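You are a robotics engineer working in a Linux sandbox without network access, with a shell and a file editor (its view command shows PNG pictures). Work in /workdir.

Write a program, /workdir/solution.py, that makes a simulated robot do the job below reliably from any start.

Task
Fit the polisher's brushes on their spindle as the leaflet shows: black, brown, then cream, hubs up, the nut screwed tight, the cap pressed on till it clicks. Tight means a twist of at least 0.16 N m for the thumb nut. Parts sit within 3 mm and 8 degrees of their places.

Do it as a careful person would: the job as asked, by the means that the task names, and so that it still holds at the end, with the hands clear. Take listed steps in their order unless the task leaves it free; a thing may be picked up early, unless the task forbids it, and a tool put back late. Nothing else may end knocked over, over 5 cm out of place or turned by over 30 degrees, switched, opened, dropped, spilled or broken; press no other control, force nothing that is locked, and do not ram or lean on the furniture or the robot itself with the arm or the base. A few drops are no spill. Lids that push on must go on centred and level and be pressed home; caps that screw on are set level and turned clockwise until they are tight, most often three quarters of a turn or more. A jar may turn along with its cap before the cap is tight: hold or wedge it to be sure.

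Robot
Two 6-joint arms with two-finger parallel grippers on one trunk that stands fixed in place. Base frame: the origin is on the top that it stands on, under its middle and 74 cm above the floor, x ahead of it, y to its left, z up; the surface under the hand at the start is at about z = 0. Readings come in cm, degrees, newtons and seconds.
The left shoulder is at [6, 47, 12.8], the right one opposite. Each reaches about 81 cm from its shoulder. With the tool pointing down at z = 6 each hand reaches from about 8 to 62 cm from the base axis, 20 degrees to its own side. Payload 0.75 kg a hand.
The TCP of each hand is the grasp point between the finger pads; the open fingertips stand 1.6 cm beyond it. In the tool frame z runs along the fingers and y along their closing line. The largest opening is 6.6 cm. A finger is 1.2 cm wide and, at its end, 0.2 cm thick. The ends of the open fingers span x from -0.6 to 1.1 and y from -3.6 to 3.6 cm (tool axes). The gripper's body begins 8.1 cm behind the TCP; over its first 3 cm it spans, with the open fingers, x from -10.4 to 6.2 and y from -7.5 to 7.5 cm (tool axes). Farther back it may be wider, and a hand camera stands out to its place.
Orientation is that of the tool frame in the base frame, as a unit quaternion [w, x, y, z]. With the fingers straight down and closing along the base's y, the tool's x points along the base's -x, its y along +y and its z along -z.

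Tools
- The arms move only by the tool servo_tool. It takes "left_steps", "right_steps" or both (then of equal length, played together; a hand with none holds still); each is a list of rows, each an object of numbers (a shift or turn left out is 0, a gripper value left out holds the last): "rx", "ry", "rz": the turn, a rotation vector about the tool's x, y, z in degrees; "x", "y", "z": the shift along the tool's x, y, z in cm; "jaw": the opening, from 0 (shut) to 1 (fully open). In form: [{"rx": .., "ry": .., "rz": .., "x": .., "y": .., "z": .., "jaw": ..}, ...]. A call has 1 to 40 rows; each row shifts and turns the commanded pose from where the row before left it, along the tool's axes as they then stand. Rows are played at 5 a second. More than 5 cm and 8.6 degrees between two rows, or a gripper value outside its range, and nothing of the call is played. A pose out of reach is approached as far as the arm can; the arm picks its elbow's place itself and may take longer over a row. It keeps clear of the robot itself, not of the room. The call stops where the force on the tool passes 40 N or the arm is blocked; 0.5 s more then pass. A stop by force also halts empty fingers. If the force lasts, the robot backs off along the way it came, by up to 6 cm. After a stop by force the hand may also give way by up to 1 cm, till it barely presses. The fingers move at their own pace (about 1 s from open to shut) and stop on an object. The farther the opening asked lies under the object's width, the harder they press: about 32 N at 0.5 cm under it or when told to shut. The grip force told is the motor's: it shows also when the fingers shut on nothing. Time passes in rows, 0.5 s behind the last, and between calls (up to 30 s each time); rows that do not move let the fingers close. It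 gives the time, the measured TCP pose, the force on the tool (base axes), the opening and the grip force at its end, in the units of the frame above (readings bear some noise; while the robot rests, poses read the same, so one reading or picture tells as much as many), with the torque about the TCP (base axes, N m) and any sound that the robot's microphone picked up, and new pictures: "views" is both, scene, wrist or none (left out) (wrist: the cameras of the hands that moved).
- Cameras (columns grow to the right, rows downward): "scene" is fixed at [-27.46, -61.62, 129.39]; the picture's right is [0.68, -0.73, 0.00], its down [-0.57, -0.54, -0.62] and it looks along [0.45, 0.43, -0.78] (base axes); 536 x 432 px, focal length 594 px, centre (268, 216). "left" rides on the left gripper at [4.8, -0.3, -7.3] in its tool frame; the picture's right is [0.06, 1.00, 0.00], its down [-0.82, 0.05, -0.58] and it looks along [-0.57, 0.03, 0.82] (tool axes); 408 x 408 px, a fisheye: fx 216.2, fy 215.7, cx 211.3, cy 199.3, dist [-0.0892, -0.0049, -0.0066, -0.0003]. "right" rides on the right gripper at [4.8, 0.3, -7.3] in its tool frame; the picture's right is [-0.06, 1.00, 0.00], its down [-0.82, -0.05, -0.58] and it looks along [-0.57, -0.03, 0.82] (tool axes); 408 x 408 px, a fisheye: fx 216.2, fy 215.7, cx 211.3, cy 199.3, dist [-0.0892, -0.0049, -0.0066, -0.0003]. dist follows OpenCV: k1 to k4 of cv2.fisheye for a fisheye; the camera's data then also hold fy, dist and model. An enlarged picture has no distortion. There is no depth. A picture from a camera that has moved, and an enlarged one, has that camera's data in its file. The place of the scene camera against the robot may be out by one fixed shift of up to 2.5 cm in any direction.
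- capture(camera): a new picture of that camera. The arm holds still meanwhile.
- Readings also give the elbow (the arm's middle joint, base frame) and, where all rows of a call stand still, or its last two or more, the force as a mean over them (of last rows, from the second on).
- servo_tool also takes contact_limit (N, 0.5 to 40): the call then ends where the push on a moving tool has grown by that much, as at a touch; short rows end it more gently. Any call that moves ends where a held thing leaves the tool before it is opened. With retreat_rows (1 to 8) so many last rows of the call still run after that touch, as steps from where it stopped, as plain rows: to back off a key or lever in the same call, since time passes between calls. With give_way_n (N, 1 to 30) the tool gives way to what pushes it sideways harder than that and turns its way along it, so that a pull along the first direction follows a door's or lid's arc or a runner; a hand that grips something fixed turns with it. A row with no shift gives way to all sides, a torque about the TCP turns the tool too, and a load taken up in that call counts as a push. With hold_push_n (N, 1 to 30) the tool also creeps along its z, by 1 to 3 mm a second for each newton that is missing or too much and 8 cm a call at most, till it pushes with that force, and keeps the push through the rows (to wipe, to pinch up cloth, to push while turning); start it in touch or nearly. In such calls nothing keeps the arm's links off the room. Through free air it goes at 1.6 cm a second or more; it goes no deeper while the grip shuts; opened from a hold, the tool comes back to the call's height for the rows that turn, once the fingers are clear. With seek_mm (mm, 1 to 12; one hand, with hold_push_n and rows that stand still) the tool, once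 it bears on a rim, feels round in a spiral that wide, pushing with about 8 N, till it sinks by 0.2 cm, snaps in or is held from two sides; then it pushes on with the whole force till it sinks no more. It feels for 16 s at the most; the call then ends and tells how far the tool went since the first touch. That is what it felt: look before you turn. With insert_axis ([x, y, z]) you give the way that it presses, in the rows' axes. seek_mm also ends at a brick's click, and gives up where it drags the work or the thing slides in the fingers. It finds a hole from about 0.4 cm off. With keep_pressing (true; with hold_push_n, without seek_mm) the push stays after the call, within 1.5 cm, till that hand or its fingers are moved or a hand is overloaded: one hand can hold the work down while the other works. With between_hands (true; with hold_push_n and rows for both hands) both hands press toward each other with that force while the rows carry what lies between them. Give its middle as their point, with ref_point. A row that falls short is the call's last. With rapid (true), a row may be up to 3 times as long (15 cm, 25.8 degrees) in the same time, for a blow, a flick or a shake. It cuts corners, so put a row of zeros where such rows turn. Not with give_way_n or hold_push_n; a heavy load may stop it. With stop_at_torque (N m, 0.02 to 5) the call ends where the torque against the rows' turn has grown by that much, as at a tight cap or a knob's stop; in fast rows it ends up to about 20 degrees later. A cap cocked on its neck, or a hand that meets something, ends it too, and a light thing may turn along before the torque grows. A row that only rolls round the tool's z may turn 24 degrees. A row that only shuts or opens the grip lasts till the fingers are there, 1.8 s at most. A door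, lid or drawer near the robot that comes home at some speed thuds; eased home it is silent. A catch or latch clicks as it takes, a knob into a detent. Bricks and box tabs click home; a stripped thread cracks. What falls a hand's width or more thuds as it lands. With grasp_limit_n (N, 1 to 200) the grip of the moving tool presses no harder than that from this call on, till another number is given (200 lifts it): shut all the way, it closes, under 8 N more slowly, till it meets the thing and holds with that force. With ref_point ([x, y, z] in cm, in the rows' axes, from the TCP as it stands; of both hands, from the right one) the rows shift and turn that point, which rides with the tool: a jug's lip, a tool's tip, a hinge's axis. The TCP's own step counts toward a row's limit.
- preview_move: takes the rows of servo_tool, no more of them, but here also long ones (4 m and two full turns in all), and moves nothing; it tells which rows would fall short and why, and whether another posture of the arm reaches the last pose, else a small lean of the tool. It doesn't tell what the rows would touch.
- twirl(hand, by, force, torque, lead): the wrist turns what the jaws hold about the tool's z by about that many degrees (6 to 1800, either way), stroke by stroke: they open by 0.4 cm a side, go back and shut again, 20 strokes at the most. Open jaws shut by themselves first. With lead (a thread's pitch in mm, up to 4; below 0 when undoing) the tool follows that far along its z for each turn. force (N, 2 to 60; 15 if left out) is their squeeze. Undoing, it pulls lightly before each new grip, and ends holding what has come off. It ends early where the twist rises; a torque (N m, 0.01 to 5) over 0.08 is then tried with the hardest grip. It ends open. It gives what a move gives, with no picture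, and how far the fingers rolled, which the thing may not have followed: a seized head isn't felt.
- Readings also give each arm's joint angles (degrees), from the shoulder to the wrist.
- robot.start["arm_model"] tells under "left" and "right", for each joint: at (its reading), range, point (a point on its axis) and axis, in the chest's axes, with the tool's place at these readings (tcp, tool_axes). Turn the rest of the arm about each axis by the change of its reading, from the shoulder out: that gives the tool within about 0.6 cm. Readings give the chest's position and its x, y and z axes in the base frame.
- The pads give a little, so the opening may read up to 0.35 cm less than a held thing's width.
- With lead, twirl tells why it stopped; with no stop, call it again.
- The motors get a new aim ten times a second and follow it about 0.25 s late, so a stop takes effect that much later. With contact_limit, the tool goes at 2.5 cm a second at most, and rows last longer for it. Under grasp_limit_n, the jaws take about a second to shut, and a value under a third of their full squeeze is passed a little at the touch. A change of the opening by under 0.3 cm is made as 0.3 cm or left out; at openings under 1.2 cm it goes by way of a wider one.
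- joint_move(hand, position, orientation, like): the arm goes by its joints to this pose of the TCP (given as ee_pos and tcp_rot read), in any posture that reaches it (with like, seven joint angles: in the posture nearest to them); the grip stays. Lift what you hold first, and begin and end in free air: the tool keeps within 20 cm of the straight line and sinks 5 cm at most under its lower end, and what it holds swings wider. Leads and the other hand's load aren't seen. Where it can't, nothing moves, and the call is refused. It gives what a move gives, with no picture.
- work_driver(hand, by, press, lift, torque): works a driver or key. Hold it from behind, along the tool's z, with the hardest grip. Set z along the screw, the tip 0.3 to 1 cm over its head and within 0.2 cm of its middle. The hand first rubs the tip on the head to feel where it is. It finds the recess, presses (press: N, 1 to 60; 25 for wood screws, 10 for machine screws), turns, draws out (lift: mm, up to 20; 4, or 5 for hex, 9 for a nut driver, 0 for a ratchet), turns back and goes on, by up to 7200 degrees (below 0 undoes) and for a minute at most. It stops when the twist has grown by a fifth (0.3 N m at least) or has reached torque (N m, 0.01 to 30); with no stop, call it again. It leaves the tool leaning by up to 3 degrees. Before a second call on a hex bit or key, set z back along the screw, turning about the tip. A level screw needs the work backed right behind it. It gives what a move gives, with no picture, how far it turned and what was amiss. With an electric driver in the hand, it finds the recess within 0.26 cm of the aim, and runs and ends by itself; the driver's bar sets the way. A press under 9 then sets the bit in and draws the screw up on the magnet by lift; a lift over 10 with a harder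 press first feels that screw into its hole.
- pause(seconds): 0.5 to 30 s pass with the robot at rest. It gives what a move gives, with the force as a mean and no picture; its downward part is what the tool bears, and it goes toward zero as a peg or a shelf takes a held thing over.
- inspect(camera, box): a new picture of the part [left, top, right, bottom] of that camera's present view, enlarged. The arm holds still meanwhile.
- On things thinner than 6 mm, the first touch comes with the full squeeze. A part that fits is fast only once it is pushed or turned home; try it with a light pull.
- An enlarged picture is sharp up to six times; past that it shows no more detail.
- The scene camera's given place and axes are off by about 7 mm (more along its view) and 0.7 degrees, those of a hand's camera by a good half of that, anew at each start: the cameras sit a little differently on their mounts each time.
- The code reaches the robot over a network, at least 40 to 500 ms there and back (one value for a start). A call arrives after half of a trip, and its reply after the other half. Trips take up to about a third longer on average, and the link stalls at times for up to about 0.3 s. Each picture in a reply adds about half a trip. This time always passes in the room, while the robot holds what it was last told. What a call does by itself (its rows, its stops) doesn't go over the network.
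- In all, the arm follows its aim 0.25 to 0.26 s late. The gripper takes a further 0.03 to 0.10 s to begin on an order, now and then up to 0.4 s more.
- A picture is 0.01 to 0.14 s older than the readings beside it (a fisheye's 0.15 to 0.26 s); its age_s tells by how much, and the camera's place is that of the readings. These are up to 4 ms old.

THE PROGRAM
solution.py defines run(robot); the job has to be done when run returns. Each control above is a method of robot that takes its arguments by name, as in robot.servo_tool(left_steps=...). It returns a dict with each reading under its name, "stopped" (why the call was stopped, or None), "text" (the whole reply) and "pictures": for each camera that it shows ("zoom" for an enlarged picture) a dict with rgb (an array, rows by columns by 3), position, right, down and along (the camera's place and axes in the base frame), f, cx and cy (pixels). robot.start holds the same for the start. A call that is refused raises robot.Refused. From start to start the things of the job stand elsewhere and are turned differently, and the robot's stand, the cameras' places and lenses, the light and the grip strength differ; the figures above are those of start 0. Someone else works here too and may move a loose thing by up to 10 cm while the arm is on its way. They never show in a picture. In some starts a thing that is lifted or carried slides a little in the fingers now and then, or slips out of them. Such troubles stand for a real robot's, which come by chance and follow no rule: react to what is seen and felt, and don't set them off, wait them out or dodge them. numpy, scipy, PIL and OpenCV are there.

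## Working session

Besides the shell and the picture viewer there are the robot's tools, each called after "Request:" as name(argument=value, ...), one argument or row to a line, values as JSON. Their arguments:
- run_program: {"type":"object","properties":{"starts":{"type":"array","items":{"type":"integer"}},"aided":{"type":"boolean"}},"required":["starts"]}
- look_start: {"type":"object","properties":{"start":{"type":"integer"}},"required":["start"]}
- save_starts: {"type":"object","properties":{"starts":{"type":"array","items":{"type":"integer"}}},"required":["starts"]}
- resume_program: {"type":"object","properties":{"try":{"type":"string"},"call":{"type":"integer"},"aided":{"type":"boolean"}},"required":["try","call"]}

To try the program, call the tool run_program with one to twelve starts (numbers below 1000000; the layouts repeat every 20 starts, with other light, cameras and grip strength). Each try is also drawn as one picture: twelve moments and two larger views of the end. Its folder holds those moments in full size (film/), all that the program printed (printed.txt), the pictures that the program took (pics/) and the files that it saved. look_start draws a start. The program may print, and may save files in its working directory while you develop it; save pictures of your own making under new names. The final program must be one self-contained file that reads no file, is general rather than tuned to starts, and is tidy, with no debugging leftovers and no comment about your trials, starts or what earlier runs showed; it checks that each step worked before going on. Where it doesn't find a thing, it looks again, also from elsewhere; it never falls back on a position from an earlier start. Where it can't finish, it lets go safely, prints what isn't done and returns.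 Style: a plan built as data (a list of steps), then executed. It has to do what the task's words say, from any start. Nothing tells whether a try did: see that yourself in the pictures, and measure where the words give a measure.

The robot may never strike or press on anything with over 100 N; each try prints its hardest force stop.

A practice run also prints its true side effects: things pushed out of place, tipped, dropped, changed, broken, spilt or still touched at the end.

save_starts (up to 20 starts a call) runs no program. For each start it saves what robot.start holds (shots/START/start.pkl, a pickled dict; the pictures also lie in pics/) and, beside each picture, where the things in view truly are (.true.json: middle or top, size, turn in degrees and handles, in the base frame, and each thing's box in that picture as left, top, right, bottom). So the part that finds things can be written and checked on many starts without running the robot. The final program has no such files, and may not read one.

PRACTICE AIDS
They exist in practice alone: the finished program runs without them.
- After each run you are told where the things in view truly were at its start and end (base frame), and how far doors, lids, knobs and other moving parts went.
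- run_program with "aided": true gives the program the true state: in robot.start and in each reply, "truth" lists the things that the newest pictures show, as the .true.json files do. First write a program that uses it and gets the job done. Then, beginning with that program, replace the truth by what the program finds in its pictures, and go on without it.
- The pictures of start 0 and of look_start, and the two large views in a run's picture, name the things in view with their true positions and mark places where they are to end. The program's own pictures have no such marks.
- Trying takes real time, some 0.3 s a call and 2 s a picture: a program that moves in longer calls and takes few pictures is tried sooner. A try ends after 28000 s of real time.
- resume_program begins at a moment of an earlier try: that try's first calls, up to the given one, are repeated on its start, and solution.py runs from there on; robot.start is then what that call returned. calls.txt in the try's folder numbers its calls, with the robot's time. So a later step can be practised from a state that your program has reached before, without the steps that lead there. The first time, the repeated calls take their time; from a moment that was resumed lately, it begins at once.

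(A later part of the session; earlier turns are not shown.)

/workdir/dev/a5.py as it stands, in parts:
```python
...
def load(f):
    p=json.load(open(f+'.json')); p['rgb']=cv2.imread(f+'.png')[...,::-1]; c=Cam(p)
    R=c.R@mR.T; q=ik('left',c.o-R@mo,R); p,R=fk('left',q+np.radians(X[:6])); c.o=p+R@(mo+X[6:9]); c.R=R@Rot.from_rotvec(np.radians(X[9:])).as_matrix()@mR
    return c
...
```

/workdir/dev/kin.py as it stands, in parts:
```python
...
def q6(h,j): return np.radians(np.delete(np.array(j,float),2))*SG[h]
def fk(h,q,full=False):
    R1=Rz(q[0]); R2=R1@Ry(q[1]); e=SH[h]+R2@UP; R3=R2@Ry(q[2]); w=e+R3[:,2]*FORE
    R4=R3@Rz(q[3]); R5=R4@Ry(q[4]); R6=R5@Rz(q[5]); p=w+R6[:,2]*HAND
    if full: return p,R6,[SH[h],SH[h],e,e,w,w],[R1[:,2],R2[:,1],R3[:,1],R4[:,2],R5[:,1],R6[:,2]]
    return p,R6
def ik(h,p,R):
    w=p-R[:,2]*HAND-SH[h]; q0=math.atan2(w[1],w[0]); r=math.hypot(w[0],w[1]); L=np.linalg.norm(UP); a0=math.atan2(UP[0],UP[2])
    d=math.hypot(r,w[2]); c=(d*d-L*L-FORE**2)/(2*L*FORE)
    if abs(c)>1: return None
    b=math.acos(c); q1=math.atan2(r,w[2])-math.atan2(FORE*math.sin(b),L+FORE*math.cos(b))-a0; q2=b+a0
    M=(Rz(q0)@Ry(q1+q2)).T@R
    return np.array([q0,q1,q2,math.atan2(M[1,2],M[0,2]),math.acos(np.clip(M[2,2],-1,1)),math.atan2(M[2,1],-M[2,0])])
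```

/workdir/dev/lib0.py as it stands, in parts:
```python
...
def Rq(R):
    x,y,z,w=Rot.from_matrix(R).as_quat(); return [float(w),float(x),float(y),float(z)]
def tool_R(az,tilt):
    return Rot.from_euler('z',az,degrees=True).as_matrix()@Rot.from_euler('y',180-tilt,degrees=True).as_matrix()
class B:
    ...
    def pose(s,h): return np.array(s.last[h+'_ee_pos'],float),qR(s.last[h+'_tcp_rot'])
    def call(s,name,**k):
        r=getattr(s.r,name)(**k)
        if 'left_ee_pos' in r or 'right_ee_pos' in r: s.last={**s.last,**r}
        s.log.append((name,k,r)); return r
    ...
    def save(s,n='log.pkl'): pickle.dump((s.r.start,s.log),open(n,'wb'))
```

```bash
cd /workdir; python3 - <<'E'
import json,glob
for t in json.load(open('shots/0/pics/000_scene.true.json'))['things']: print(t)
E
cat > dev/exp3.py <<'E'
np.set_printoptions(precision=2,suppress=True,linewidth=200)
def qfine(h,r):
    q=q6(h,r[h+'_joint angles']); p,R,O,A=fk(h,q,True)
    J=np.array([np.cross(a,p-o) for o,a in zip(O,A)]).T; Je=np.array([np.cross(a,O[2]-o)*(j<2) for j,(o,a) in enumerate(zip(O,A))]).T
    M=np.vstack([J/.006,Je/.006,np.eye(6)/.0005]); y=np.r_[(r[h+'_ee_pos']-p)/.006,(r[h+'_elbow']-O[2])/.006,np.zeros(6)]
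    return q+np.linalg.lstsq(M,y,rcond=None)[0]
OFF=np.radians([-1.34,0.35,-0.07,3.87,-0.78,-1.17])
S=np.array([35.9,0.95,0]); TIP=21.8
class A:
    def __init__(s,b,h):
        s.b=b; s.h=h; s.trim=np.zeros(3); s.rtrim=np.zeros(3)
    def true(s): return fk(s.h,qfine(s.h,s.b.last)+OFF)
    def send(s,G,p,R,n=None,step=3.,turn=6.,jaw=None,quiet=True,**k):
        p=np.array(p,float)
        pc,Rc=fk(s.h,ik(s.h,p-R@G,R)-OFF); Rc2=Rot.from_rotvec(s.rtrim).as_matrix()@Rc; pc=pc+s.trim+Rc@G-Rc2@G
        rows=s.b.rows(s.h,pc,Rc2,step,turn,jaw,n); s.b.cmd[s.h]=(pc,Rc2)
        for i in range(0,len(rows),40): r=s.b.call('servo_tool',**{s.h+'_steps':rows[i:i+40]},**k)
        pt,Rt=s.true(); e=p-(pt+Rt@G); er=Rot.from_matrix(R@Rt.T).as_rotvec()
        if not quiet or r['stopped']: print('  at',pt+Rt@G,'e',e,np.degrees(er),'trim',s.trim,'F',r[s.h+'_wrist_force'],'T',r[s.h+'_torque'],'w',r[s.h+'_gripper_width'],r['stopped'],r.get('heard',''))
        return e,er
    def settle(s,G,p,R,tol=.08,ztol=.12,n=8,**k):
        e,er=s.send(G,p,R,**k)
        for i in range(n):
            if np.hypot(*e[:2])<tol and abs(e[2])<ztol: break
            s.trim+=.8*e; s.rtrim+=.5*er; e,er=s.send(G,p,R,n=2)
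        print(' settled',i,e,np.degrees(er),s.trim,np.degrees(s.rtrim))
    def free(s,G,p,R,**k):
        s.trim=np.zeros(3); s.rtrim=np.zeros(3); return s.send(G,p,R,**k)
    def jaw(s,w,**k):
        r=s.b.call('servo_tool',**{s.h+'_steps':[{'jaw':w/6.6},{'x':0},{'x':0}]},**k); print(' jaw',r[s.h+'_gripper_width'],r[s.h+'_gripper_force'],r.get('heard')); return r
def look(b,box=None):
    r=b.call('capture',camera='left')
    if box: b.call('inspect',camera='left',box=box)
    return r['truth']
def near(tr,p,name=''): 
    tr=[t for t in tr if name in t['name']]
    return min(tr,key=lambda t:np.linalg.norm(np.array(t['centre'])-p))
def fetch(b,a,name,c,dia,hexed,tilt=30,AZ=-57,force=12,gz=None,az=None):
  t=near(b.r.start['truth'],c,name)
  while 1:
    c=np.array([*t['centre'][:2],gz]); G=np.array([0.1,0,1.0])
    az0=np.degrees(np.arctan2(c[1]-47,c[0]-6)) if az is None else az
    if hexed: az0+=((t['yaw']-az0)-(30-AZ)+30)%60-30
    R=tool_R(az0,tilt); p,_=a.true()
    a.free(G,[p[0],p[1],max(p[2],27)],a.true()[1]); a.free(G,[c[0],c[1],20],R,jaw=min(1,(dia+2)/6.6)); a.free(G,c+[0,0,5],R)
    t=near(look(b),c,name)
    if np.linalg.norm(t['centre'][:2]-c[:2])>.3: print('moved',t); continue
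    a.settle(G,c+[0,0,1.5],R)
    a.settle(G,c,R,step=.5)
    r=a.jaw(0,grasp_limit_n=force)
    a.send(G,c+[0,0,4],R,step=1); tr=look(b,[150,110,280,240]); pt,Rt=a.true(); t=near(tr,pt,name)
    print('held',t,'in tool',Rt.T@(t['centre']-pt))
    if r['left_gripper_width']>1: break
  a.free(G,[c[0],c[1],12],R); u=c[:2]-[6,47]; u*=min(1,48/np.linalg.norm(u)); a.free(G,[u[0]+6,u[1]+47,28],R)
  return G,R

ST=np.array([35.8,1.0,0])
def seen(b,name):
    tr=b.call('capture',camera='scene')['truth']; t=[t for t in tr if name in t['name']]
    return t[0] if t else None
def thread(b,a,G,below,depth,name,tilt=30,AZ=-57):
    R=tool_R(AZ,tilt); T=S.copy()
    a.free(G,S+[0,0,26.0 if tilt>12 else 24.3],R); a.settle(G,S+[0,0,TIP+below+.6],R,tol=.05,ztol=.2)
    t=seen(b,name); pt,Rt=a.true(); print('over',t); T[:2]=(pt+Rt@G)[:2]+(ST-t['centre'])[:2]
    a.settle(G,T+[0,0,TIP+below+.5],R,tol=.05,ztol=.2)
    z=TIP+below+.5
    while z>depth:
        z-=.3
        e,er=a.send(G,T+[0,0,z],R,n=3,quiet=False); a.trim[:2]+=np.clip(.5*e[:2],-.1,.1)*(z>TIP+below-.7)
        if e[2]<-1.6: print('STUCK'); break
    print('end',seen(b,name))
    return T
def run(robot):
    b=B(robot); a=A(b,'left')
    try:
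      G,R=fetch(b,a,'bearing',[16,-2,0],3,False,gz=.95); T=thread(b,a,G,.95,17.6,'bearing'); a.jaw(6); print(seen(b,'bearing')); a.free(G,S+[0,0,27],tool_R(-57,30))
      G,R=fetch(b,a,'nut',[25.8,21.1,0],3.4,False,gz=1.2,tilt=12); T=thread(b,a,G,1.2,18.,'nut',tilt=12)
      print('CALLS',len(b.log))
      a.jaw(5); print(seen(b,'nut'))
      print(b.cmd,T)
      for k in range(8):
        t=seen(b,'nut'); z=t['centre'][2]+.5
        a.free(G,T+[0,0,z],tool_R(-57+40,12)); a.settle(G,T+[0,0,z],tool_R(-57+40,12),n=3); a.jaw(0,grasp_limit_n=12)
        for az in (20,0,-20,-40):
            a.send(G,T+[0,0,z-.15],tool_R(-57+az,12),quiet=False,turn=8); print('    tq',a.true()[1].T@b.last['left_torque'])
        a.jaw(4.4); print(seen(b,'nut'))
    finally: b.save()
E
cat dev/lib0.py dev/kin.py dev/cam.py dev/exp3.py > solution.py
```

```text
{'name': 'brush flange', 'centre': [15.5, 7.2, 0.5], 'size': [5.0, 5.0, 0.9], 'yaw': 165.0, 'tilt': 0, 'foot_top_z': [0.0, 0.9], 'box': [178, 281, 198, 299]}
{'name': 'wheel brush', 'centre': [54.2, 12.6, 1.8], 'size': [10.4, 10.1, 3.6], 'yaw': -71.0, 'tilt': 0, 'foot_top_z': [0.0, 3.6], 'box': [258, 176, 294, 209]}
{'name': 'spacer ring', 'centre': [43.5, 22.8, 0.6], 'size': [3.0, 3.0, 1.2], 'yaw': 107.0, 'tilt': 0, 'foot_top_z': [0.0, 1.2], 'box': [219, 190, 230, 201]}
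{'name': 'wheel brush', 'centre': [41.7, -16.9, 1.8], 'size': [10.4, 10.1, 3.6], 'yaw': -144.0, 'tilt': 0, 'foot_top_z': [0.0, 3.6], 'box': [308, 260, 349, 300]}
{'name': 'spacer ring', 'centre': [54.2, -2.3, 0.6], 'size': [3.0, 3.0, 1.2], 'yaw': 39.0, 'tilt': 0, 'foot_top_z': [0.0, 1.2], 'box': [310, 216, 322, 227]}
{'name': 'wheel brush', 'centre': [39.8, 37.0, 1.8], 'size': [10.4, 10.1, 3.6], 'yaw': -168.0, 'tilt': 0, 'foot_top_z': [0.0, 3.6], 'box': [163, 160, 199, 192]}
{'name': 'brush flange', 'centre': [44.8, -29.4, 0.5], 'size': [5.0, 5.0, 0.9], 'yaw': 19.0, 'tilt': 0, 'foot_top_z': [0.0, 0.9], 'box': [364, 293, 385, 312]}
{'name': 'ball bearing', 'centre': [16.0, -2.0, 0.5], 'size': [3.0, 3.0, 0.9], 'yaw': 19.0, 'tilt': 0, 'foot_top_z': [0.0, 0.9], 'box': [209, 305, 221, 317]}
{'name': 'thumb nut', 'centre': [25.8, 21.1, 0.7], 'size': [3.4, 3.4, 1.4], 'yaw': -137.0, 'tilt': 0, 'foot_top_z': [0.0, 1.4], 'box': [175, 229, 188, 242]}
{'name': 'end cap', 'centre': [29.6, 1.4, 0.8], 'size': [1.9, 1.9, 1.6], 'yaw': 84.0, 'tilt': 0, 'foot_top_z': [0.0, 1.6], 'box': [240, 265, 247, 273]}
```

Request:
run_program(
  starts=[0],
  aided=true,
)

```text
start 0: the program ran to its end; ended at 282 s after 217 calls; force stops 0; side effects: none; picture: runs/011_start0/film.png
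truly, at the start (base frame, cm): brush flange middle [15.5, 7.2, 0.5], turned 165.0 degrees; wheel brush middle [54.2, 12.6, 1.8], turned -71.0 degrees; spacer ring middle [43.5, 22.8, 0.6], turned 107.0 degrees; wheel brush middle [41.7, -16.9, 1.8], turned -144.0 degrees; spacer ring middle [54.2, -2.3, 0.6], turned 39.0 degrees; wheel brush middle [39.8, 37.0, 1.8], turned -168.0 degrees; brush flange middle [44.8, -29.4, 0.5], turned 19.0 degrees; ball bearing middle [16.0, -2.0, 0.5], turned 19.0 degrees; thumb nut middle [25.8, 21.1, 0.7], turned -137.0 degrees; end cap middle [29.6, 1.4, 0.8], turned 84.0 degrees
truly, at the end (base frame, cm): brush flange middle [15.5, 7.2, 0.5], turned 165.0 degrees; wheel brush middle [54.2, 12.6, 1.8], turned -71.0 degrees; spacer ring middle [43.5, 22.8, 0.6], turned 107.0 degrees; wheel brush middle [41.7, -16.9, 1.8], turned -144.0 degrees; spacer ring middle [54.2, -2.3, 0.6], turned 39.0 degrees; wheel brush middle [39.8, 37.0, 1.8], turned -168.0 degrees; brush flange middle [44.8, -29.4, 0.5], turned 19.0 degrees; ball bearing middle [35.8, 1.0, 19.0], turned 49.0 degrees; thumb nut middle [35.8, 1.0, 20.3], turned -44.0 degrees; end cap middle [29.6, 1.4, 0.8], turned 84.0 degrees; leaflet middle [70.9, -19.6, 13.3], turned -86.0 degrees
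trim [-0.46  0.06  0.88] F [6.0, -9.2, 4.7] T [0.13, 0.06, 0.03] w 3.34 None 
    tq [-0.03  0.14 -0.02]
  at [35.98  1.11 20.56] e [ 0.11 -0.08  0.19] [-0.58  0.33 -0.65] trim [-0.46  0.06  0.88] F [-3.1, 4.5, -9.3] T [-0.07, 0.01, 0.08] w 3.38 None 
    tq [ 0.01 -0.07 -0.08]
  at [35.95  1.13 20.57] e [ 0.14 -0.11  0.18] [-0.86  0.34 -0.51] trim [-0.46  0.06  0.88] F [-2.9, 3.8, -8.0] T [-0.03, -0.09, 0.08] w 3.36 None 
    tq [-0.11 -0.02 -0.06]
 jaw 4.35 0.0 None
{'name': 'thumb nut', 'centre': [35.8, 1.0, 20.4], 'size': [3.4, 3.4, 1.4], 'yaw': 111.0, 'tilt': 0, 'foot_top_z': [19.7, 21.1]}
 settled 2 [-0.06 -0.    0.03] [-0.32 -0.01 -0.27] [-0.33 -0.14  0.51] [-0.31 -0.48 -0.1 ]
 jaw 3.34 9.1 None
  at [36.27  0.99 20.89] e [-0.19  0.03 -0.14] [-0.29  0.31 -0.69] trim [-0.33 -0.14  0.51] F [2.8, -3.0, 7.7] T [0.15, -0.02, 0.03] w 3.36 None 
    tq [-0.14  0.07 -0.  ]
  at [36.17  0.84 20.86] e [-0.08  0.19 -0.11] [-0.12  0.43 -0.26] trim [-0.33 -0.14  0.51] F [2.9, -5.4, 9.6] T [0.08, 0.07, 0.03] w 3.34 None 
    tq [ 0.01  0.11 -0.03]
  at [36.02  0.98 20.87] e [ 0.07  0.04 -0.12] [-0.05  0.49 -0.06] trim [-0.33 -0.14  0.51] F [-1.2, 2.9, -0.1] T [-0.17, 0.03, 0.0] w 3.26 None 
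    tq [ 0.07 -0.16 -0.02]
  at [35.96  1.   20.86] e [ 0.12  0.02 -0.11] [-0.31  0.33 -0.16] trim [-0.33 -0.14  0.51] F [-4.3, 6.7, -1.8] T [-0.03, -0.21, 0.07] w 3.26 None 
    tq [-0.22 -0.   -0.03]
 jaw 4.37 0.0 None
{'name': 'thumb nut', 'centre': [35.8, 1.0, 20.4], 'size': [3.4, 3.4, 1.4], 'yaw': 39.0, 'tilt': 0, 'foot_top_z': [19.7, 21.1]}
 settled 2 [-0.06  0.06  0.43] [-0.66 -0.26 -0.14] [-0.44 -0.05  0.49] [-0.47 -0.23 -0.22]
 jaw 3.34 9.3 None
  at [36.2   1.01 19.92] e [-0.11  0.01  0.83] [-0.81 -0.28 -0.68] trim [-0.44 -0.05  0.49] F [6.5, -7.9, 5.1] T [0.2, -0.04, 0.07] w 3.34 None 
    tq [-0.19  0.09 -0.03]
  at [36.11  0.94 19.9 ] e [-0.02  0.08  0.85] [-0.81 -0.43 -0.51] trim [-0.44 -0.05  0.49] F [6.2, -7.4, 3.8] T [0.2, -0.06, 0.06] w 3.34 None 
    tq [-0.17  0.13 -0.03]
  at [35.97  1.03 20.03] e [ 0.11 -0.    0.72] [-0.8  -0.03 -0.55] trim [-0.44 -0.05  0.49] F [-2.4, 4.1, -4.2] T [-0.14, -0.07, 0.07] w 3.33 None 
    tq [-0.05 -0.15 -0.06]
  at [35.97  1.02 20.07] e [0.12 0.   0.68] [-0.6  -0.16 -0.16] trim [-0.44 -0.05  0.49] F [-0.4, 1.1, 0.3] T [-0.01, -0.09, 0.07] w 3.33 None 
    tq [-0.1   0.   -0.05]
 jaw 4.43 0.1 None
{'name': 'thumb nut', 'centre': [35.8, 1.0, 20.3], 'size': [3.4, 3.4, 1.4], 'yaw': -44.0, 'tilt': 0, 'foot_top_z': [19.6, 21.0]}
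```

```bash
cd /workdir; grep -v "tq" runs/011_start0/printed.txt | cut -c1-220 | sed -n 1,140p
```

```text
 settled 2 [-0.04 -0.05  0.05] [ 0.05  0.27 -0.05] [-0.29  0.15 -0.43] [ 0.02  0.28 -0.12]
 settled 6 [ 0.01 -0.08  0.11] [-0.21 -0.31 -0.12] [-0.16 -0.32  0.03] [-0.18  0.5   0.15]
 jaw 2.91 10.0 None
held {'name': 'ball bearing', 'centre': [15.6, -1.8, 3.2], 'size': [3.0, 3.0, 0.9], 'yaw': 19.0, 'tilt': 0, 'foot_top_z': [2.7, 3.6]} in tool [ 0.18 -0.22  1.29]
 settled 7 [0.03 0.03 0.03] [ 0.25  0.03 -0.04] [-0.24  0.19  1.06] [-1.22 -0.64  0.07]
over {'name': 'ball bearing', 'centre': [35.6, 0.9, 22.9], 'size': [3.0, 3.0, 0.9], 'yaw': 41.0, 'tilt': 2, 'foot_top_z': [22.4, 23.4]}
 settled 7 [-0.05  0.13 -0.16] [ 0.39  0.23 -0.14] [ 0.01 -0.17  0.21] [-0.63 -0.24  0.04]
  at [36.07  0.86 23.25] e [ 0.    0.16 -0.3 ] [0.37 0.19 0.06] trim [ 0.01 -0.17  0.21] F [-0.1, 0.0, 0.2] T [0.02, 0.06, 0.02] w 2.91 None 
  at [36.09  0.84 22.88] e [-0.02  0.18 -0.23] [0.38 0.2  0.06] trim [ 0.01 -0.08  0.21] F [1.2, -1.6, 2.2] T [0.01, 0.04, -0.01] w 2.91 None 
  at [36.12  0.93 22.51] e [-0.04  0.09 -0.16] [0.09 0.22 0.11] trim [-0.    0.01  0.21] F [1.4, -1.2, 5.4] T [0.11, 0.11, -0.04] w 2.94 None 
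  at [36.12  1.   21.94] e [-0.04  0.02  0.11] [-0.1   0.07  0.12] trim [-0.02  0.05  0.21] F [1.8, -2.7, 1.8] T [0.08, 0.09, 0.01] w 2.91 None 
  at [36.12  0.99 21.58] e [-0.04  0.03  0.17] [-0.06  0.05  0.19] trim [-0.02  0.05  0.21] F [0.5, -0.9, 2.2] T [0.12, 0.03, 0.0] w 2.91 None 
  at [36.13  0.99 21.13] e [-0.05  0.03  0.32] [-0.    0.09  0.18] trim [-0.02  0.05  0.21] F [2.6, -3.8, 0.8] T [-0.01, 0.01, 0.03] w 2.91 None 
  at [36.12  0.99 21.  ] e [-0.04  0.03  0.15] [0.15 0.03 0.21] trim [-0.02  0.05  0.21] F [1.3, -1.9, 2.0] T [0.1, 0.05, 0.04] w 2.91 None 
  at [36.1   1.   20.74] e [-0.02  0.02  0.11] [0.14 0.02 0.08] trim [-0.02  0.05  0.21] F [2.1, -1.9, 1.2] T [0.07, 0.03, 0.05] w 2.91 None 
  at [36.11  1.01 20.66] e [-0.04  0.01 -0.11] [0.16 0.01 0.13] trim [-0.02  0.05  0.21] F [1.0, -0.9, 0.4] T [0.04, -0.07, 0.0] w 2.91 None 
  at [36.11  1.02 20.15] e [-0.04  0.    0.1 ] [0.13 0.13 0.09] trim [-0.02  0.05  0.21] F [0.2, -1.4, -2.5] T [-0.18, -0.05, 0.0] w 2.91 None 
  at [36.11  0.99 20.13] e [-0.03  0.03 -0.18] [ 0.03  0.16 -0.  ] trim [-0.02  0.05  0.21] F [1.5, -2.5, 1.8] T [0.0, 0.07, 0.0] w 2.91 None 
  at [36.12  1.04 19.78] e [-0.04 -0.02 -0.13] [ 0.17  0.08 -0.02] trim [-0.02  0.05  0.21] F [-0.2, 0.0, -0.3] T [-0.08, 0.01, 0.0] w 2.91 None 
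  at [36.13  1.   19.62] e [-0.05  0.02 -0.27] [0.14 0.15 0.02] trim [-0.02  0.05  0.21] F [-0.4, -0.3, 6.2] T [0.13, 0.14, -0.04] w 2.91 None 
  at [36.22  0.88 19.42] e [-0.15  0.15 -0.37] [0.74 0.56 0.01] trim [-0.02  0.05  0.21] F [1.3, -2.3, 4.5] T [0.05, 0.04, 0.01] w 2.88 None 
  at [36.21  0.87 19.31] e [-0.14  0.15 -0.56] [0.78 0.58 0.02] trim [-0.02  0.05  0.21] F [-0.1, -1.5, 7.5] T [0.14, 0.07, 0.0] w 2.86 None 
  at [36.21  0.86 19.29] e [-0.13  0.16 -0.84] [0.91 0.76 0.06] trim [-0.02  0.05  0.21] F [0.5, -1.4, 9.1] T [0.09, 0.05, -0.04] w 2.86 None 
  at [36.23  0.85 19.23] e [-0.16  0.17 -1.08] [0.95 0.87 0.13] trim [-0.02  0.05  0.21] F [0.0, 0.7, 10.6] T [0.12, 0.05, 0.01] w 2.88 None 
  at [36.26  0.81 19.07] e [-0.19  0.21 -1.22] [1.26 1.15 0.36] trim [-0.02  0.05  0.21] F [0.5, -0.3, 10.2] T [0.17, 0.03, -0.03] w 2.86 None 
  at [36.27  0.8  18.9 ] e [-0.19  0.22 -1.35] [1.47 1.05 0.01] trim [-0.02  0.05  0.21] F [-0.3, 0.4, 10.7] T [0.13, 0.06, 0.03] w 2.86 None 
end {'name': 'ball bearing', 'centre': [35.8, 1.0, 19.0], 'size': [3.0, 3.0, 0.9], 'yaw': 49.0, 'tilt': 3, 'foot_top_z': [18.5, 19.6]}
 jaw 5.95 0.0 None
{'name': 'ball bearing', 'centre': [35.8, 1.0, 19.0], 'size': [3.0, 3.0, 0.9], 'yaw': 49.0, 'tilt': 3, 'foot_top_z': [18.5, 19.6]}
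 settled 2 [-0.01  0.03  0.11] [ 0.04  0.14 -0.18] [-0.35  0.09 -0.33] [ 0.16  0.22 -0.25]
 settled 6 [-0.03  0.01 -0.02] [-0.14 -0.27 -0.06] [ 0.11 -0.3   0.27] [-0.55 -0.16 -0.06]
 jaw 3.34 9.7 None
held {'name': 'thumb nut', 'centre': [25.5, 21.0, 4.2], 'size': [3.4, 3.4, 1.4], 'yaw': -137.0, 'tilt': 0, 'foot_top_z': [3.5, 4.9]} in tool [ 0.33 -0.23  1.54]
 settled 7 [-0.09 -0.07  0.02] [0.04 0.08 0.11] [-0.29  0.32  1.5 ] [-1.57 -0.77 -0.01]
over {'name': 'thumb nut', 'centre': [35.7, 1.0, 23.2], 'size': [3.4, 3.4, 1.4], 'yaw': -138.0, 'tilt': 12, 'foot_top_z': [22.1, 24.3]}
 settled 2 [ 0.01 -0.03  0.07] [-0.   -0.01 -0.18] [-0.24  0.35  1.16] [-1.31 -0.52  0.1 ]
  at [36.12  0.93 22.74] e [-0.03  0.09  0.46] [-0.15 -0.31 -0.15] trim [-0.24  0.35  1.16] F [3.1, -3.8, -3.2] T [-0.07, -0.11, -0.01] w 3.33 None 
  at [36.15  0.94 22.44] e [-0.06  0.08  0.46] [-0.17 -0.15 -0.18] trim [-0.25  0.39  1.16] F [6.9, -10.5, 2.9] T [0.07, 0.0, -0.02] w 3.33 None 
  at [36.11  1.01 22.21] e [-0.02  0.01  0.39] [ 0.08 -0.09 -0.19] trim [-0.28  0.44  1.16] F [4.1, -6.7, -0.7] T [-0.07, -0.05, 0.0] w 3.33 None 
  at [36.04  1.04 21.86] e [ 0.04 -0.02  0.44] [-0.25 -0.35 -0.16] trim [-0.29  0.44  1.16] F [6.3, -9.7, 3.3] T [0.08, 0.01, 0.0] w 3.33 None 
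  at [36.06  1.08 21.56] e [ 0.02 -0.06  0.44] [-0.27 -0.2   0.  ] trim [-0.29  0.44  1.16] F [2.5, -3.5, -0.3] T [0.02, -0.03, 0.01] w 3.31 None 
  at [36.03  1.1  21.32] e [ 0.06 -0.08  0.38] [-0.2  -0.2   0.11] trim [-0.29  0.44  1.16] F [1.9, -3.8, -3.1] T [-0.09, -0.1, 0.05] w 3.33 None 
  at [36.03  1.09 21.01] e [ 0.05 -0.06  0.39] [-0.12 -0.04  0.03] trim [-0.29  0.44  1.16] F [7.4, -10.3, 4.2] T [0.17, 0.0, 0.0] w 3.26 None 
  at [36.03  1.11 21.03] e [ 0.06 -0.09  0.07] [ 0.01 -0.11  0.1 ] trim [-0.29  0.44  1.16] F [4.9, -7.8, 1.6] T [0.17, -0.04, 0.03] w 3.26 None 
  at [36.03  1.09 21.01] e [ 0.06 -0.07 -0.21] [0.24 0.11 0.12] trim [-0.29  0.44  1.16] F [4.7, -7.6, 5.6] T [0.17, 0.03, 0.03] w 3.26 None 
  at [36.03  1.11 21.  ] e [ 0.05 -0.08 -0.5 ] [0.77 0.53 0.02] trim [-0.29  0.44  1.16] F [4.0, -7.3, 7.5] T [0.1, 0.14, -0.06] w 3.26 None 
  at [36.03  1.1  21.  ] e [ 0.06 -0.07 -0.8 ] [1.08 0.81 0.04] trim [-0.29  0.44  1.16] F [3.9, -6.6, 6.0] T [-0.07, -0.04, 0.01] w 3.26 None 
  at [36.04  1.1  21.  ] e [ 0.05 -0.07 -1.1 ] [1.08 0.83 0.04] trim [-0.29  0.44  1.16] F [4.5, -7.4, 8.1] T [0.1, 0.07, 0.02] w 3.26 None 
  at [36.02  1.1  21.  ] e [ 0.07 -0.08 -1.4 ] [1.25 0.97 0.05] trim [-0.29  0.44  1.16] F [3.6, -4.2, 11.1] T [0.09, 0.09, -0.06] w 3.26 None 
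  at [36.03  1.09 20.98] e [ 0.06 -0.07 -1.68] [1.72 1.24 0.05] trim [-0.29  0.44  1.16] F [2.6, -4.7, 12.8] T [0.11, 0.04, -0.02] w 3.26 None 
STUCK
end {'name': 'thumb nut', 'centre': [35.8, 1.0, 20.6], 'size': [3.4, 3.4, 1.4], 'yaw': -131.0, 'tilt': 0, 'foot_top_z': [19.9, 21.3]}
CALLS 112
 jaw 4.96 0.1 None
{'name': 'thumb nut', 'centre': [35.8, 1.0, 20.6], 'size': [3.4, 3.4, 1.4], 'yaw': -131.0, 'tilt': 0, 'foot_top_z': [19.9, 21.3]}
{'left': (array([35.49,  1.81, 21.74]), array([[-0.54,  0.84,  0.07],
       [ 0.81,  0.54, -0.22],
       [-0.22, -0.07, -0.97]])), 'right': (array([ 30.08, -46.97,  32.48]), array([[-1.  , -0.  , -0.01],
       [-0.  ,  1.  , -0.  ],
       [ 0.01,  0.  , -1.  ]]))} [36.09  1.02  0.  ]
 settled 2 [-0.12  0.13  0.6 ] [-0.5  -0.17 -0.15] [-0.38  0.01  0.41] [-0.62  0.01 -0.26]
 jaw 3.36 9.5 None
  at [36.26  0.98 20.1 ] e [-0.17  0.05  0.85] [-1.04 -0.21 -0.28] trim [-0.38  0.01  0.41] F [4.6, -6.6, 3.9] T [0.22, -0.04, 0.04] w 3.36 None 
  at [36.17  0.84 20.1 ] e [-0.09  0.18  0.85] [-0.68 -0.4  -0.33] trim [-0.38  0.01  0.41] F [5.2, -7.4, 5.0] T [0.18, -0.07, 0.06] w 3.36 None 
  at [35.97  1.08 20.25] e [ 0.11 -0.05  0.7 ] [-0.86 -0.22 -0.26] trim [-0.38  0.01  0.41] F [-3.0, 3.9, -7.7] T [-0.02, -0.09, 0.05] w 3.3 None 
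  at [35.94  1.07 20.28] e [ 0.15 -0.04  0.67] [-0.86 -0.36 -0.49] trim [-0.38  0.01  0.41] F [-6.5, 7.2, -9.6] T [-0.07, -0.18, 0.1] w 3.26 None 
 jaw 4.37 0.0 None
{'name': 'thumb nut', 'centre': [35.8, 1.0, 20.6], 'size': [3.4, 3.4, 1.4], 'yaw': 160.0, 'tilt': 0, 'foot_top_z': [19.9, 21.3]}
 settled 2 [-0.05  0.06  0.82] [-1.03 -0.47 -0.09] [-0.57  0.11  1.1 ] [-0.97 -0.22 -0.3 ]
 jaw 3.33 9.4 None
  at [36.2   1.02 20.47] e [-0.12 -0.    0.48] [-0.73 -0.27 -0.5 ] trim [-0.57  0.11  1.1 ] F [6.6, -9.2, 3.6] T [0.15, -0.06, 0.05] w 3.33 None 
  at [36.1   0.95 20.46] e [-0.01  0.07  0.49] [-0.48 -0.25 -0.23] trim [-0.57  0.11  1.1 ] F [5.2, -7.8, 0.7] T [0.12, -0.12, 0.02] w 3.33 None 
  at [35.98  1.15 20.7 ] e [ 0.11 -0.13  0.25] [-0.38  0.03 -0.52] trim [-0.57  0.11  1.1 ] F [-1.4, 3.1, -8.7] T [-0.07, -0.03, 0.07] w 3.26 None 
  at [35.95  1.16 20.72] e [ 0.14 -0.14  0.23] [-0.4  -0.17 -0.39] trim [-0.57  0.11  1.1 ] F [-5.8, 5.2, -12.8] T [-0.12, -0.12, 0.09] w 3.26 None 
 jaw 4.37 0.0 None
{'name': 'thumb nut', 'centre': [35.8, 1.0, 20.5], 'size': [3.4, 3.4, 1.4], 'yaw': 71.0, 'tilt': 0, 'foot_top_z': [19.8, 21.2]}
 settled 2 [-0.02  0.07  0.35] [-0.75 -0.12 -0.06] [-0.43  0.07  1.15] [-0.93 -0.47 -0.17]
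 jaw 3.34 9.9 None
  at [36.22  0.99 20.67] e [-0.13  0.03  0.18] [-0.63  0.16 -0.55] trim [-0.43  0.07  1.15] F [4.9, -7.5, 3.1] T [0.16, -0.09, 0.07] w 3.34 None 
  at [36.14  0.9  20.67] e [-0.05  0.12  0.18] [-0.54  0.05 -0.29] trim [-0.43  0.07  1.15] F [3.6, -4.8, 0.2] T [0.04, -0.08, 0.04] w 3.34 None 
  at [36.    1.03 20.82] e [ 0.09 -0.    0.03] [-0.34  0.22 -0.42] trim [-0.43  0.07  1.15] F [-3.5, 3.6, -3.6] T [-0.15, -0.01, 0.05] w 3.38 None 
  at [35.95  1.04 20.84] e [ 0.14 -0.02  0.01] [-0.19  0.39 -0.54] trim [-0.43  0.07  1.15] F [-3.6, 3.5, -4.7] T [-0.09, -0.08, 0.09] w 3.34 None 
 jaw 4.45 0.1 None
{'name': 'thumb nut', 'centre': [35.8, 1.0, 20.5], 'size': [3.4, 3.4, 1.4], 'yaw': -11.0, 'tilt': 0, 'foot_top_z': [19.8, 21.2]}
 settled 2 [-0.04  0.2   0.15] [-0.12  0.01 -0.07] [-0.35 -0.04  0.51] [-0.57 -0.23 -0.24]
 jaw 3.36 9.6 None
  at [36.32  0.92 20.69] e [-0.24  0.1   0.16] [-0.18  0.29 -0.28] trim [-0.35 -0.04  0.51] F [5.0, -7.7, 7.9] T [0.2, 0.02, 0.02] w 3.38 None 
  at [36.24  0.81 20.69] e [-0.15  0.21  0.16] [-0.09  0.34 -0.51] trim [-0.35 -0.04  0.51] F [3.4, -5.3, 5.1] T [0.14, -0.06, 0.06] w 3.36 None 
  at [36.05  0.9  20.7 ] e [0.03 0.12 0.15] [-0.1   0.08 -0.45] trim [-0.35 -0.04  0.51] F [-2.1, 2.1, -0.6] T [-0.09, -0.01, 0.02] w 3.34 None 
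  at [35.93  0.88 20.69] e [0.16 0.14 0.16] [-0.24  0.33 -0.01] trim [-0.35 -0.04  0.51] F [-0.3, 0.7, -1.1] T [0.07, -0.05, 0.09] w 3.34 None 
 jaw 4.45 0.1 None
{'name': 'thumb nut', 'centre': [35.8, 1.0, 20.5], 'size': [3.4, 3.4, 1.4], 'yaw': -89.0, 'tilt': 0, 'foot_top_z': [19.8, 21.2]}
 settled 2 [ 0.02  0.12 -0.05] [-0.09  0.07  0.03] [-0.44 -0.11  0.47] [-0.28 -0.39  0.06]
 jaw 3.26 9.9 None
  at [36.2   1.01 21.01] e [-0.11  0.02 -0.16] [-0.27  0.9  -0.8 ] trim [-0.44 -0.11  0.47] F [3.5, -4.0, 10.0] T [0.2, 0.04, 0.05] w 3.26 None 
  at [36.13  0.92 21.01] e [-0.05  0.1  -0.16] [-0.37  0.54 -0.91] trim [-0.44 -0.11  0.47] F [3.6, -4.2, 9.8] T [0.15, 0.05, 0.03] w 3.26 None 
  at [36.06  0.88 21.01] e [ 0.03  0.14 -0.16] [ 0.37  0.77 -0.83] trim [-0.44 -0.11  0.47] F [-1.8, 3.1, -0.3] T [-0.07, -0.16, 0.07] w 3.26 None 
  at [35.93  0.87 21.  ] e [ 0.16  0.15 -0.15] [ 0.11  0.66 -0.52] trim [-0.44 -0.11  0.47] F [-4.1, 3.3, -2.4] T [-0.13, -0.16, 0.08] w 3.26 None 
 jaw 4.37 0.2 None
{'name': 'thumb nut', 'centre': [35.8, 1.0, 20.4], 'size': [3.4, 3.4, 1.4], 'yaw': -170.0, 'tilt': 0, 'foot_top_z': [19.7, 21.1]}
 settled 2 [-0.08  0.11  0.6 ] [-0.63 -0.18 -0.05] [-0.46  0.06  0.88] [-0.52 -0.52 -0.31]
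 jaw 3.34 10.1 None
  at [36.24  0.99 20.29] e [-0.15  0.03  0.46] [-0.75  0.07 -0.61] trim [-0.46  0.06  0.88] F [5.0, -7.5, 3.6] T [0.19, -0.04, 0.01] w 3.34 None 
  at [36.15  0.9  20.29] e [-0.07  0.12  0.46] [-0.7   0.36 -0.52] trim [-0.46  0.06  0.88] F [6.0, -9.2, 4.7] T [0.13, 0.06, 0.03] w 3.34 None 
  at [35.98  1.11 20.56] e [ 0.11 -0.08  0.19] [-0.58  0.33 -0.65] trim [-0.46  0.06  0.88] F [-3.1, 4.5, -9.3] T [-0.07, 0.01, 0.08] w 3.38 None 
  at [35.95  1.13 20.57] e [ 0.14 -0.11  0.18] [-0.86  0.34 -0.51] trim [-0.46  0.06  0.88] F [-2.9, 3.8, -8.0] T [-0.03, -0.09, 0.08] w 3.36 None 
 jaw 4.35 0.0 None
{'name': 'thumb nut', 'centre': [35.8, 1.0, 20.4], 'size': [3.4, 3.4, 1.4], 'yaw': 111.0, 'tilt': 0, 'foot_top_z': [19.7, 21.1]}
 settled 2 [-0.06 -0.    0.03] [-0.32 -0.01 -0.27] [-0.33 -0.14  0.51] [-0.31 -0.48 -0.1 ]
 jaw 3.34 9.1 None
  at [36.27  0.99 20.89] e [-0.19  0.03 -0.14] [-0.29  0.31 -0.69] trim [-0.33 -0.14  0.51] F [2.8, -3.0, 7.7] T [0.15, -0.02, 0.03] w 3.36 None 
  at [36.17  0.84 20.86] e [-0.08  0.19 -0.11] [-0.12  0.43 -0.26] trim [-0.33 -0.14  0.51] F [2.9, -5.4, 9.6] T [0.08, 0.07, 0.03] w 3.34 None 
  at [36.02  0.98 20.87] e [ 0.07  0.04 -0.12] [-0.05  0.49 -0.06] trim [-0.33 -0.14  0.51] F [-1.2, 2.9, -0.1] T [-0.17, 0.03, 0.0] w 3.26 None 
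  at [35.96  1.   20.86] e [ 0.12  0.02 -0.11] [-0.31  0.33 -0.16] trim [-0.33 -0.14  0.51] F [-4.3, 6.7, -1.8] T [-0.03, -0.21, 0.07] w 3.26 None 
 jaw 4.37 0.0 None
{'name': 'thumb nut', 'centre': [35.8, 1.0, 20.4], 'size': [3.4, 3.4, 1.4], 'yaw': 39.0, 'tilt': 0, 'foot_top_z': [19.7, 21.1]}
 settled 2 [-0.06  0.06  0.43] [-0.66 -0.26 -0.14] [-0.44 -0.05  0.49] [-0.47 -0.23 -0.22]
 jaw 3.34 9.3 None
  at [36.2   1.01 19.92] e [-0.11  0.01  0.83] [-0.81 -0.28 -0.68] trim [-0.44 -0.05  0.49] F [6.5, -7.9, 5.1] T [0.2, -0.04, 0.07] w 3.34 None 
  at [36.11  0.94 19.9 ] e [-0.02  0.08  0.85] [-0.81 -0.43 -0.51] trim [-0.44 -0.05  0.49] F [6.2, -7.4, 3.8] T [0.2, -0.06, 0.06] w 3.34 None 
  at [35.97  1.03 20.03] e [ 0.11 -0.    0.72] [-0.8  -0.03 -0.55] trim [-0.44 -0.05  0.49] F [-2.4, 4.1, -4.2] T [-0.14, -0.07, 0.07] w 3.33 None 
  at [35.97  1.02 20.07] e [0.12 0.   0.68] [-0.6  -0.16 -0.16] trim [-0.44 -0.05  0.49] F [-0.4, 1.1, 0.3] T [-0.01, -0.09, 0.07] w 3.33 None 
 jaw 4.43 0.1 None
{'name': 'thumb nut', 'centre': [35.8, 1.0, 20.3], 'size': [3.4, 3.4, 1.4], 'yaw': -44.0, 'tilt': 0, 'foot_top_z': [19.6, 21.0]}
```

```bash
cd /workdir; sed -n 45,120p runs/011_start0/calls.txt | cut -c1-200; python3 - <<'E'
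import pickle
s,log=pickle.load(open('runs/011_start0/log.pkl','rb'))
print(len(log))
print(log[60][2]['text'])
E
```

```text
45 56.5 s servo_tool
46 58.0 s servo_tool
47 59.2 s servo_tool
48 61.3 s servo_tool
49 62.6 s servo_tool
50 64.4 s servo_tool
51 65.7 s servo_tool
52 66.9 s servo_tool
53 68.2 s servo_tool
54 70.0 s servo_tool
55 71.3 s servo_tool
56 72.6 s servo_tool
57 73.8 s servo_tool
58 75.1 s servo_tool
59 76.4 s servo_tool
60 76.6 s capture
61 78.3 s servo_tool
62 78.5 s capture
63 80.0 s servo_tool
64 81.0 s servo_tool
65 83.3 s servo_tool
66 85.1 s servo_tool
67 85.3 s capture
68 86.5 s servo_tool
69 87.5 s servo_tool
70 88.6 s servo_tool
71 90.1 s servo_tool
72 91.1 s servo_tool
73 92.2 s servo_tool
74 93.3 s servo_tool
75 94.3 s servo_tool
76 95.5 s servo_tool
77 96.6 s servo_tool
78 99.7 s servo_tool
79 101.8 s servo_tool
80 102.0 s capture
81 102.2 s inspect
82 103.9 s servo_tool
83 105.7 s servo_tool
84 108.2 s servo_tool
85 109.2 s servo_tool
86 110.4 s servo_tool
87 112.4 s servo_tool
88 113.5 s servo_tool
89 114.8 s servo_tool
90 116.0 s servo_tool
91 117.8 s servo_tool
92 118.9 s servo_tool
93 120.7 s servo_tool
94 120.8 s capture
95 123.8 s servo_tool
96 125.5 s servo_tool
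97 127.1 s servo_tool
98 128.4 s servo_tool
99 129.7 s servo_tool
100 131.1 s servo_tool
101 132.4 s servo_tool
102 133.7 s servo_tool
103 134.9 s servo_tool
104 136.2 s servo_tool
105 137.5 s servo_tool
106 138.8 s servo_tool
107 140.0 s servo_tool
108 141.5 s servo_tool
109 142.8 s servo_tool
110 144.0 s servo_tool
111 145.3 s servo_tool
112 145.5 s capture
113 147.2 s servo_tool
114 147.4 s capture
115 147.6 s capture
116 149.9 s servo_tool
117 150.7 s servo_tool
118 151.8 s servo_tool
119 152.9 s servo_tool
120 153.9 s servo_tool
217
clock: 78.3
left_ee_pos: [35.95, 1.62, 19.14]
left_tcp_rot: [0.218, 0.449, 0.854, -0.147]
left_wrist_force: [0.2, -0.3, 2.5]
left_mean force: [0.03, -0.53, 3.25]
left_torque: [0.0, -0.02, 0.02]
left_gripper_width: 5.95
left_gripper_force: 0.0
left_joint angles: [55.4, 17.0, 0.0, 79.5, 3.9, 53.2, -1.6]
left_elbow: [14.19, 35.09, 39.7]
right_ee_pos: [30.1, -46.99, 32.44]
right_tcp_rot: [-0.006, -0.002, 1.0, 0.0]
right_wrist_force: [-0.5, -0.3, -0.1]
right_mean force: [-0.08, -0.12, -0.02]
right_torque: [0.03, -0.04, -0.03]
right_gripper_width: 6.59
right_gripper_force: 0.0
right_joint angles: [0.1, -19.1, 0.0, 91.0, -0.1, 108.8, -0.2]
right_elbow: [1.79, -47.0, 43.1]
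left joints allow a turn about the tool's z of: [170.0, -170.0]
chest position: [0.01, 0.03, 12.79]
chest axes: [[1.0, 0.0, 0.0], [0.0, 1.0, 0.0], [0.0, 0.0, 1.0]]
```

View /workdir/runs/011_start0/film.png

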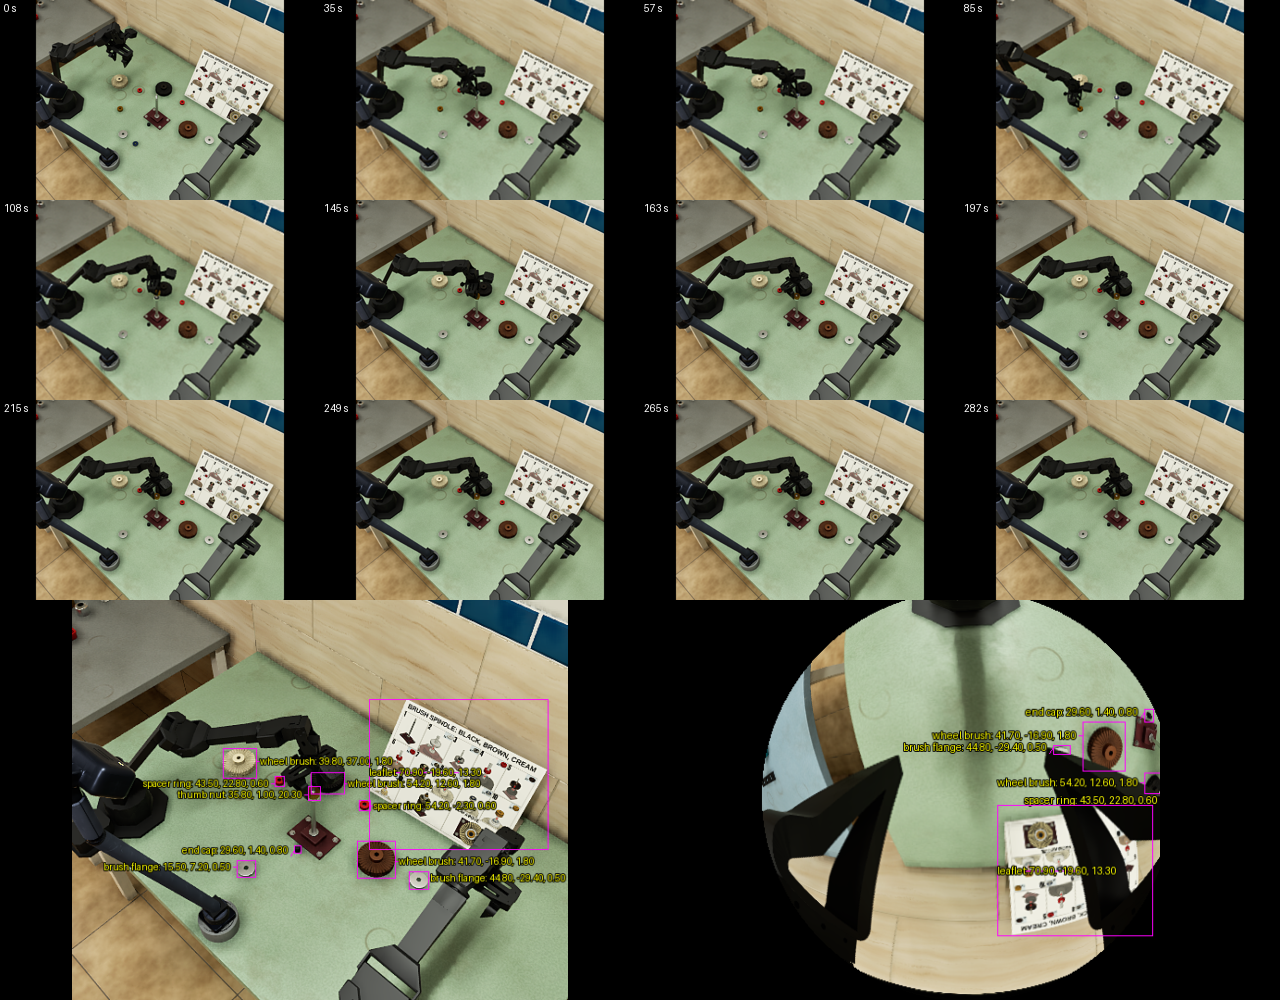

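```bash
cd /workdir; python3 - <<'E'
s=open('dev/exp3.py').read()
s=s[:s.index('def run(robot)')]
open('dev/expbase.py','w').write(s)
E
cat > dev/exp4.py <<'E'
def run(robot):
    b=B(robot) if 'left_ee_pos' in robot.start else None
    if b is None:
        r=robot.pause(seconds=.5); robot.start.update(r); b=B(robot)
    a=A(b,'left')
    try:
      b.call('servo_tool',left_steps=[{'z':-2},{'z':-2},{'z':-1}])
      p,R=b.pose('left'); r=b.call('joint_move',hand='left',position=[float(x) for x in p],orientation=Rq(R)); print(r['text']); b.cmd['left']=(p,R)
      T=np.array([36.0,1.0,0]); G=np.array([0,0,1.0])
      for k in range(4):
        t=seen(b,'nut'); z=t['centre'][2]+.1; R=tool_R(-57,6)
        a.free(G,T+[0,0,25],R,jaw=.75);a.settle(G,T+[0,0,z],R,n=5)
        print('CALL',len(b.log))
        r=b.call('twirl',hand='left',by=1000,force=15,torque=.25,lead=1.5); print(r['text'])
        print(seen(b,'nut'),seen(b,'bearing'))
        b.call('servo_tool',left_steps=[{'z':-2},{'z':-2},{'z':-1}])
        p,R=b.pose('left'); r=b.call('joint_move',hand='left',position=[float(x) for x in p],orientation=Rq(R)); b.cmd['left']=(p,R)
    finally: b.save()
E
cat dev/lib0.py dev/kin.py dev/cam.py dev/expbase.py dev/exp4.py > solution.py
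```

```text
(no output)
```

Request:
resume_program(
  try="011_start0",
  call=113,
  aided=true,
)

```text
start 0: the program crashed; ended at 150 s after 3 calls; force stops 0; side effects: none; picture: runs/012_start0/film.png
truly, at the start (base frame, cm): brush flange middle [15.5, 7.2, 0.5], turned 165.0 degrees; wheel brush middle [54.2, 12.6, 1.8], turned -71.0 degrees; spacer ring middle [43.5, 22.8, 0.6], turned 107.0 degrees; wheel brush middle [41.7, -16.9, 1.8], turned -144.0 degrees; spacer ring middle [54.2, -2.3, 0.6], turned 39.0 degrees; wheel brush middle [39.8, 37.0, 1.8], turned -168.0 degrees; brush flange middle [44.8, -29.4, 0.5], turned 19.0 degrees; ball bearing middle [16.0, -2.0, 0.5], turned 19.0 degrees; thumb nut middle [25.8, 21.1, 0.7], turned -137.0 degrees; end cap middle [29.6, 1.4, 0.8], turned 84.0 degrees
truly, at the end (base frame, cm): brush flange middle [15.5, 7.2, 0.5], turned 165.0 degrees; wheel brush middle [54.2, 12.6, 1.8], turned -71.0 degrees; spacer ring middle [43.5, 22.8, 0.6], turned 107.0 degrees; wheel brush middle [41.7, -16.9, 1.8], turned -144.0 degrees; spacer ring middle [54.2, -2.3, 0.6], turned 39.0 degrees; wheel brush middle [39.8, 37.0, 1.8], turned -168.0 degrees; brush flange middle [44.8, -29.4, 0.5], turned 19.0 degrees; ball bearing middle [35.8, 1.0, 19.0], turned 49.0 degrees; thumb nut middle [35.8, 1.0, 20.6], turned -131.0 degrees; end cap middle [29.6, 1.4, 0.8], turned 84.0 degrees; leaflet middle [70.9, -19.6, 13.3], turned -86.0 degrees
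clock: 149.6
left_ee_pos: [35.36, 2.94, 26.01]
left_tcp_rot: [0.077, 0.474, 0.874, -0.078]
left_wrist_force: [-0.8, 1.1, 1.1]
left_torque: [-0.02, 0.0, -0.02]
left_gripper_width: 4.96
left_gripper_force: 0.2
left_joint angles: [54.8, 31.0, 0.0, 39.4, 4.1, 97.7, -1.1]
left_elbow: [17.82, 30.2, 35.51]
right_ee_pos: [30.1, -46.99, 32.44]
right_tcp_rot: [-0.006, -0.002, 1.0, -0.001]
right_wrist_force: [0.7, 0.0, 0.3]
right_torque: [0.02, 0.03, 0.01]
right_gripper_width: 6.59
right_gripper_force: 0.0
right_joint angles: [0.1, -19.1, 0.0, 91.0, -0.1, 108.8, -0.2]
right_elbow: [1.79, -47.0, 43.1]
chest position: [0.01, 0.03, 12.79]
chest axes: [[1.0, 0.0, 0.0], [0.0, 1.0, 0.0], [0.0, 0.0, 1.0]]
Traceback (most recent call last):
  File "solution.py", line 161, in run
    a.free(G,T+[0,0,25],R,jaw=.75);a.settle(G,T+[0,0,z],R,n=5)
    ~~~~~~^^^^^^^^^^^^^^^^^^^^^^^^
  File "solution.py", line 105, in free
    s.trim=np.zeros(3); s.rtrim=np.zeros(3); return s.send(G,p,R,**k)
                                                    ~~~~~~^^^^^^^^^^^
  File "solution.py", line 92, in send
    pc,Rc=fk(s.h,ik(s.h,p-R@G,R)-OFF); Rc2=Rot.from_rotvec(s.rtrim).as_matrix()@Rc; pc=pc+s.trim+Rc@G-Rc2@G
                 ~~~~~~~~~~~~~~~^~~~
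TypeError: unsupported operand type(s) for -: 'NoneType' and 'float'
```

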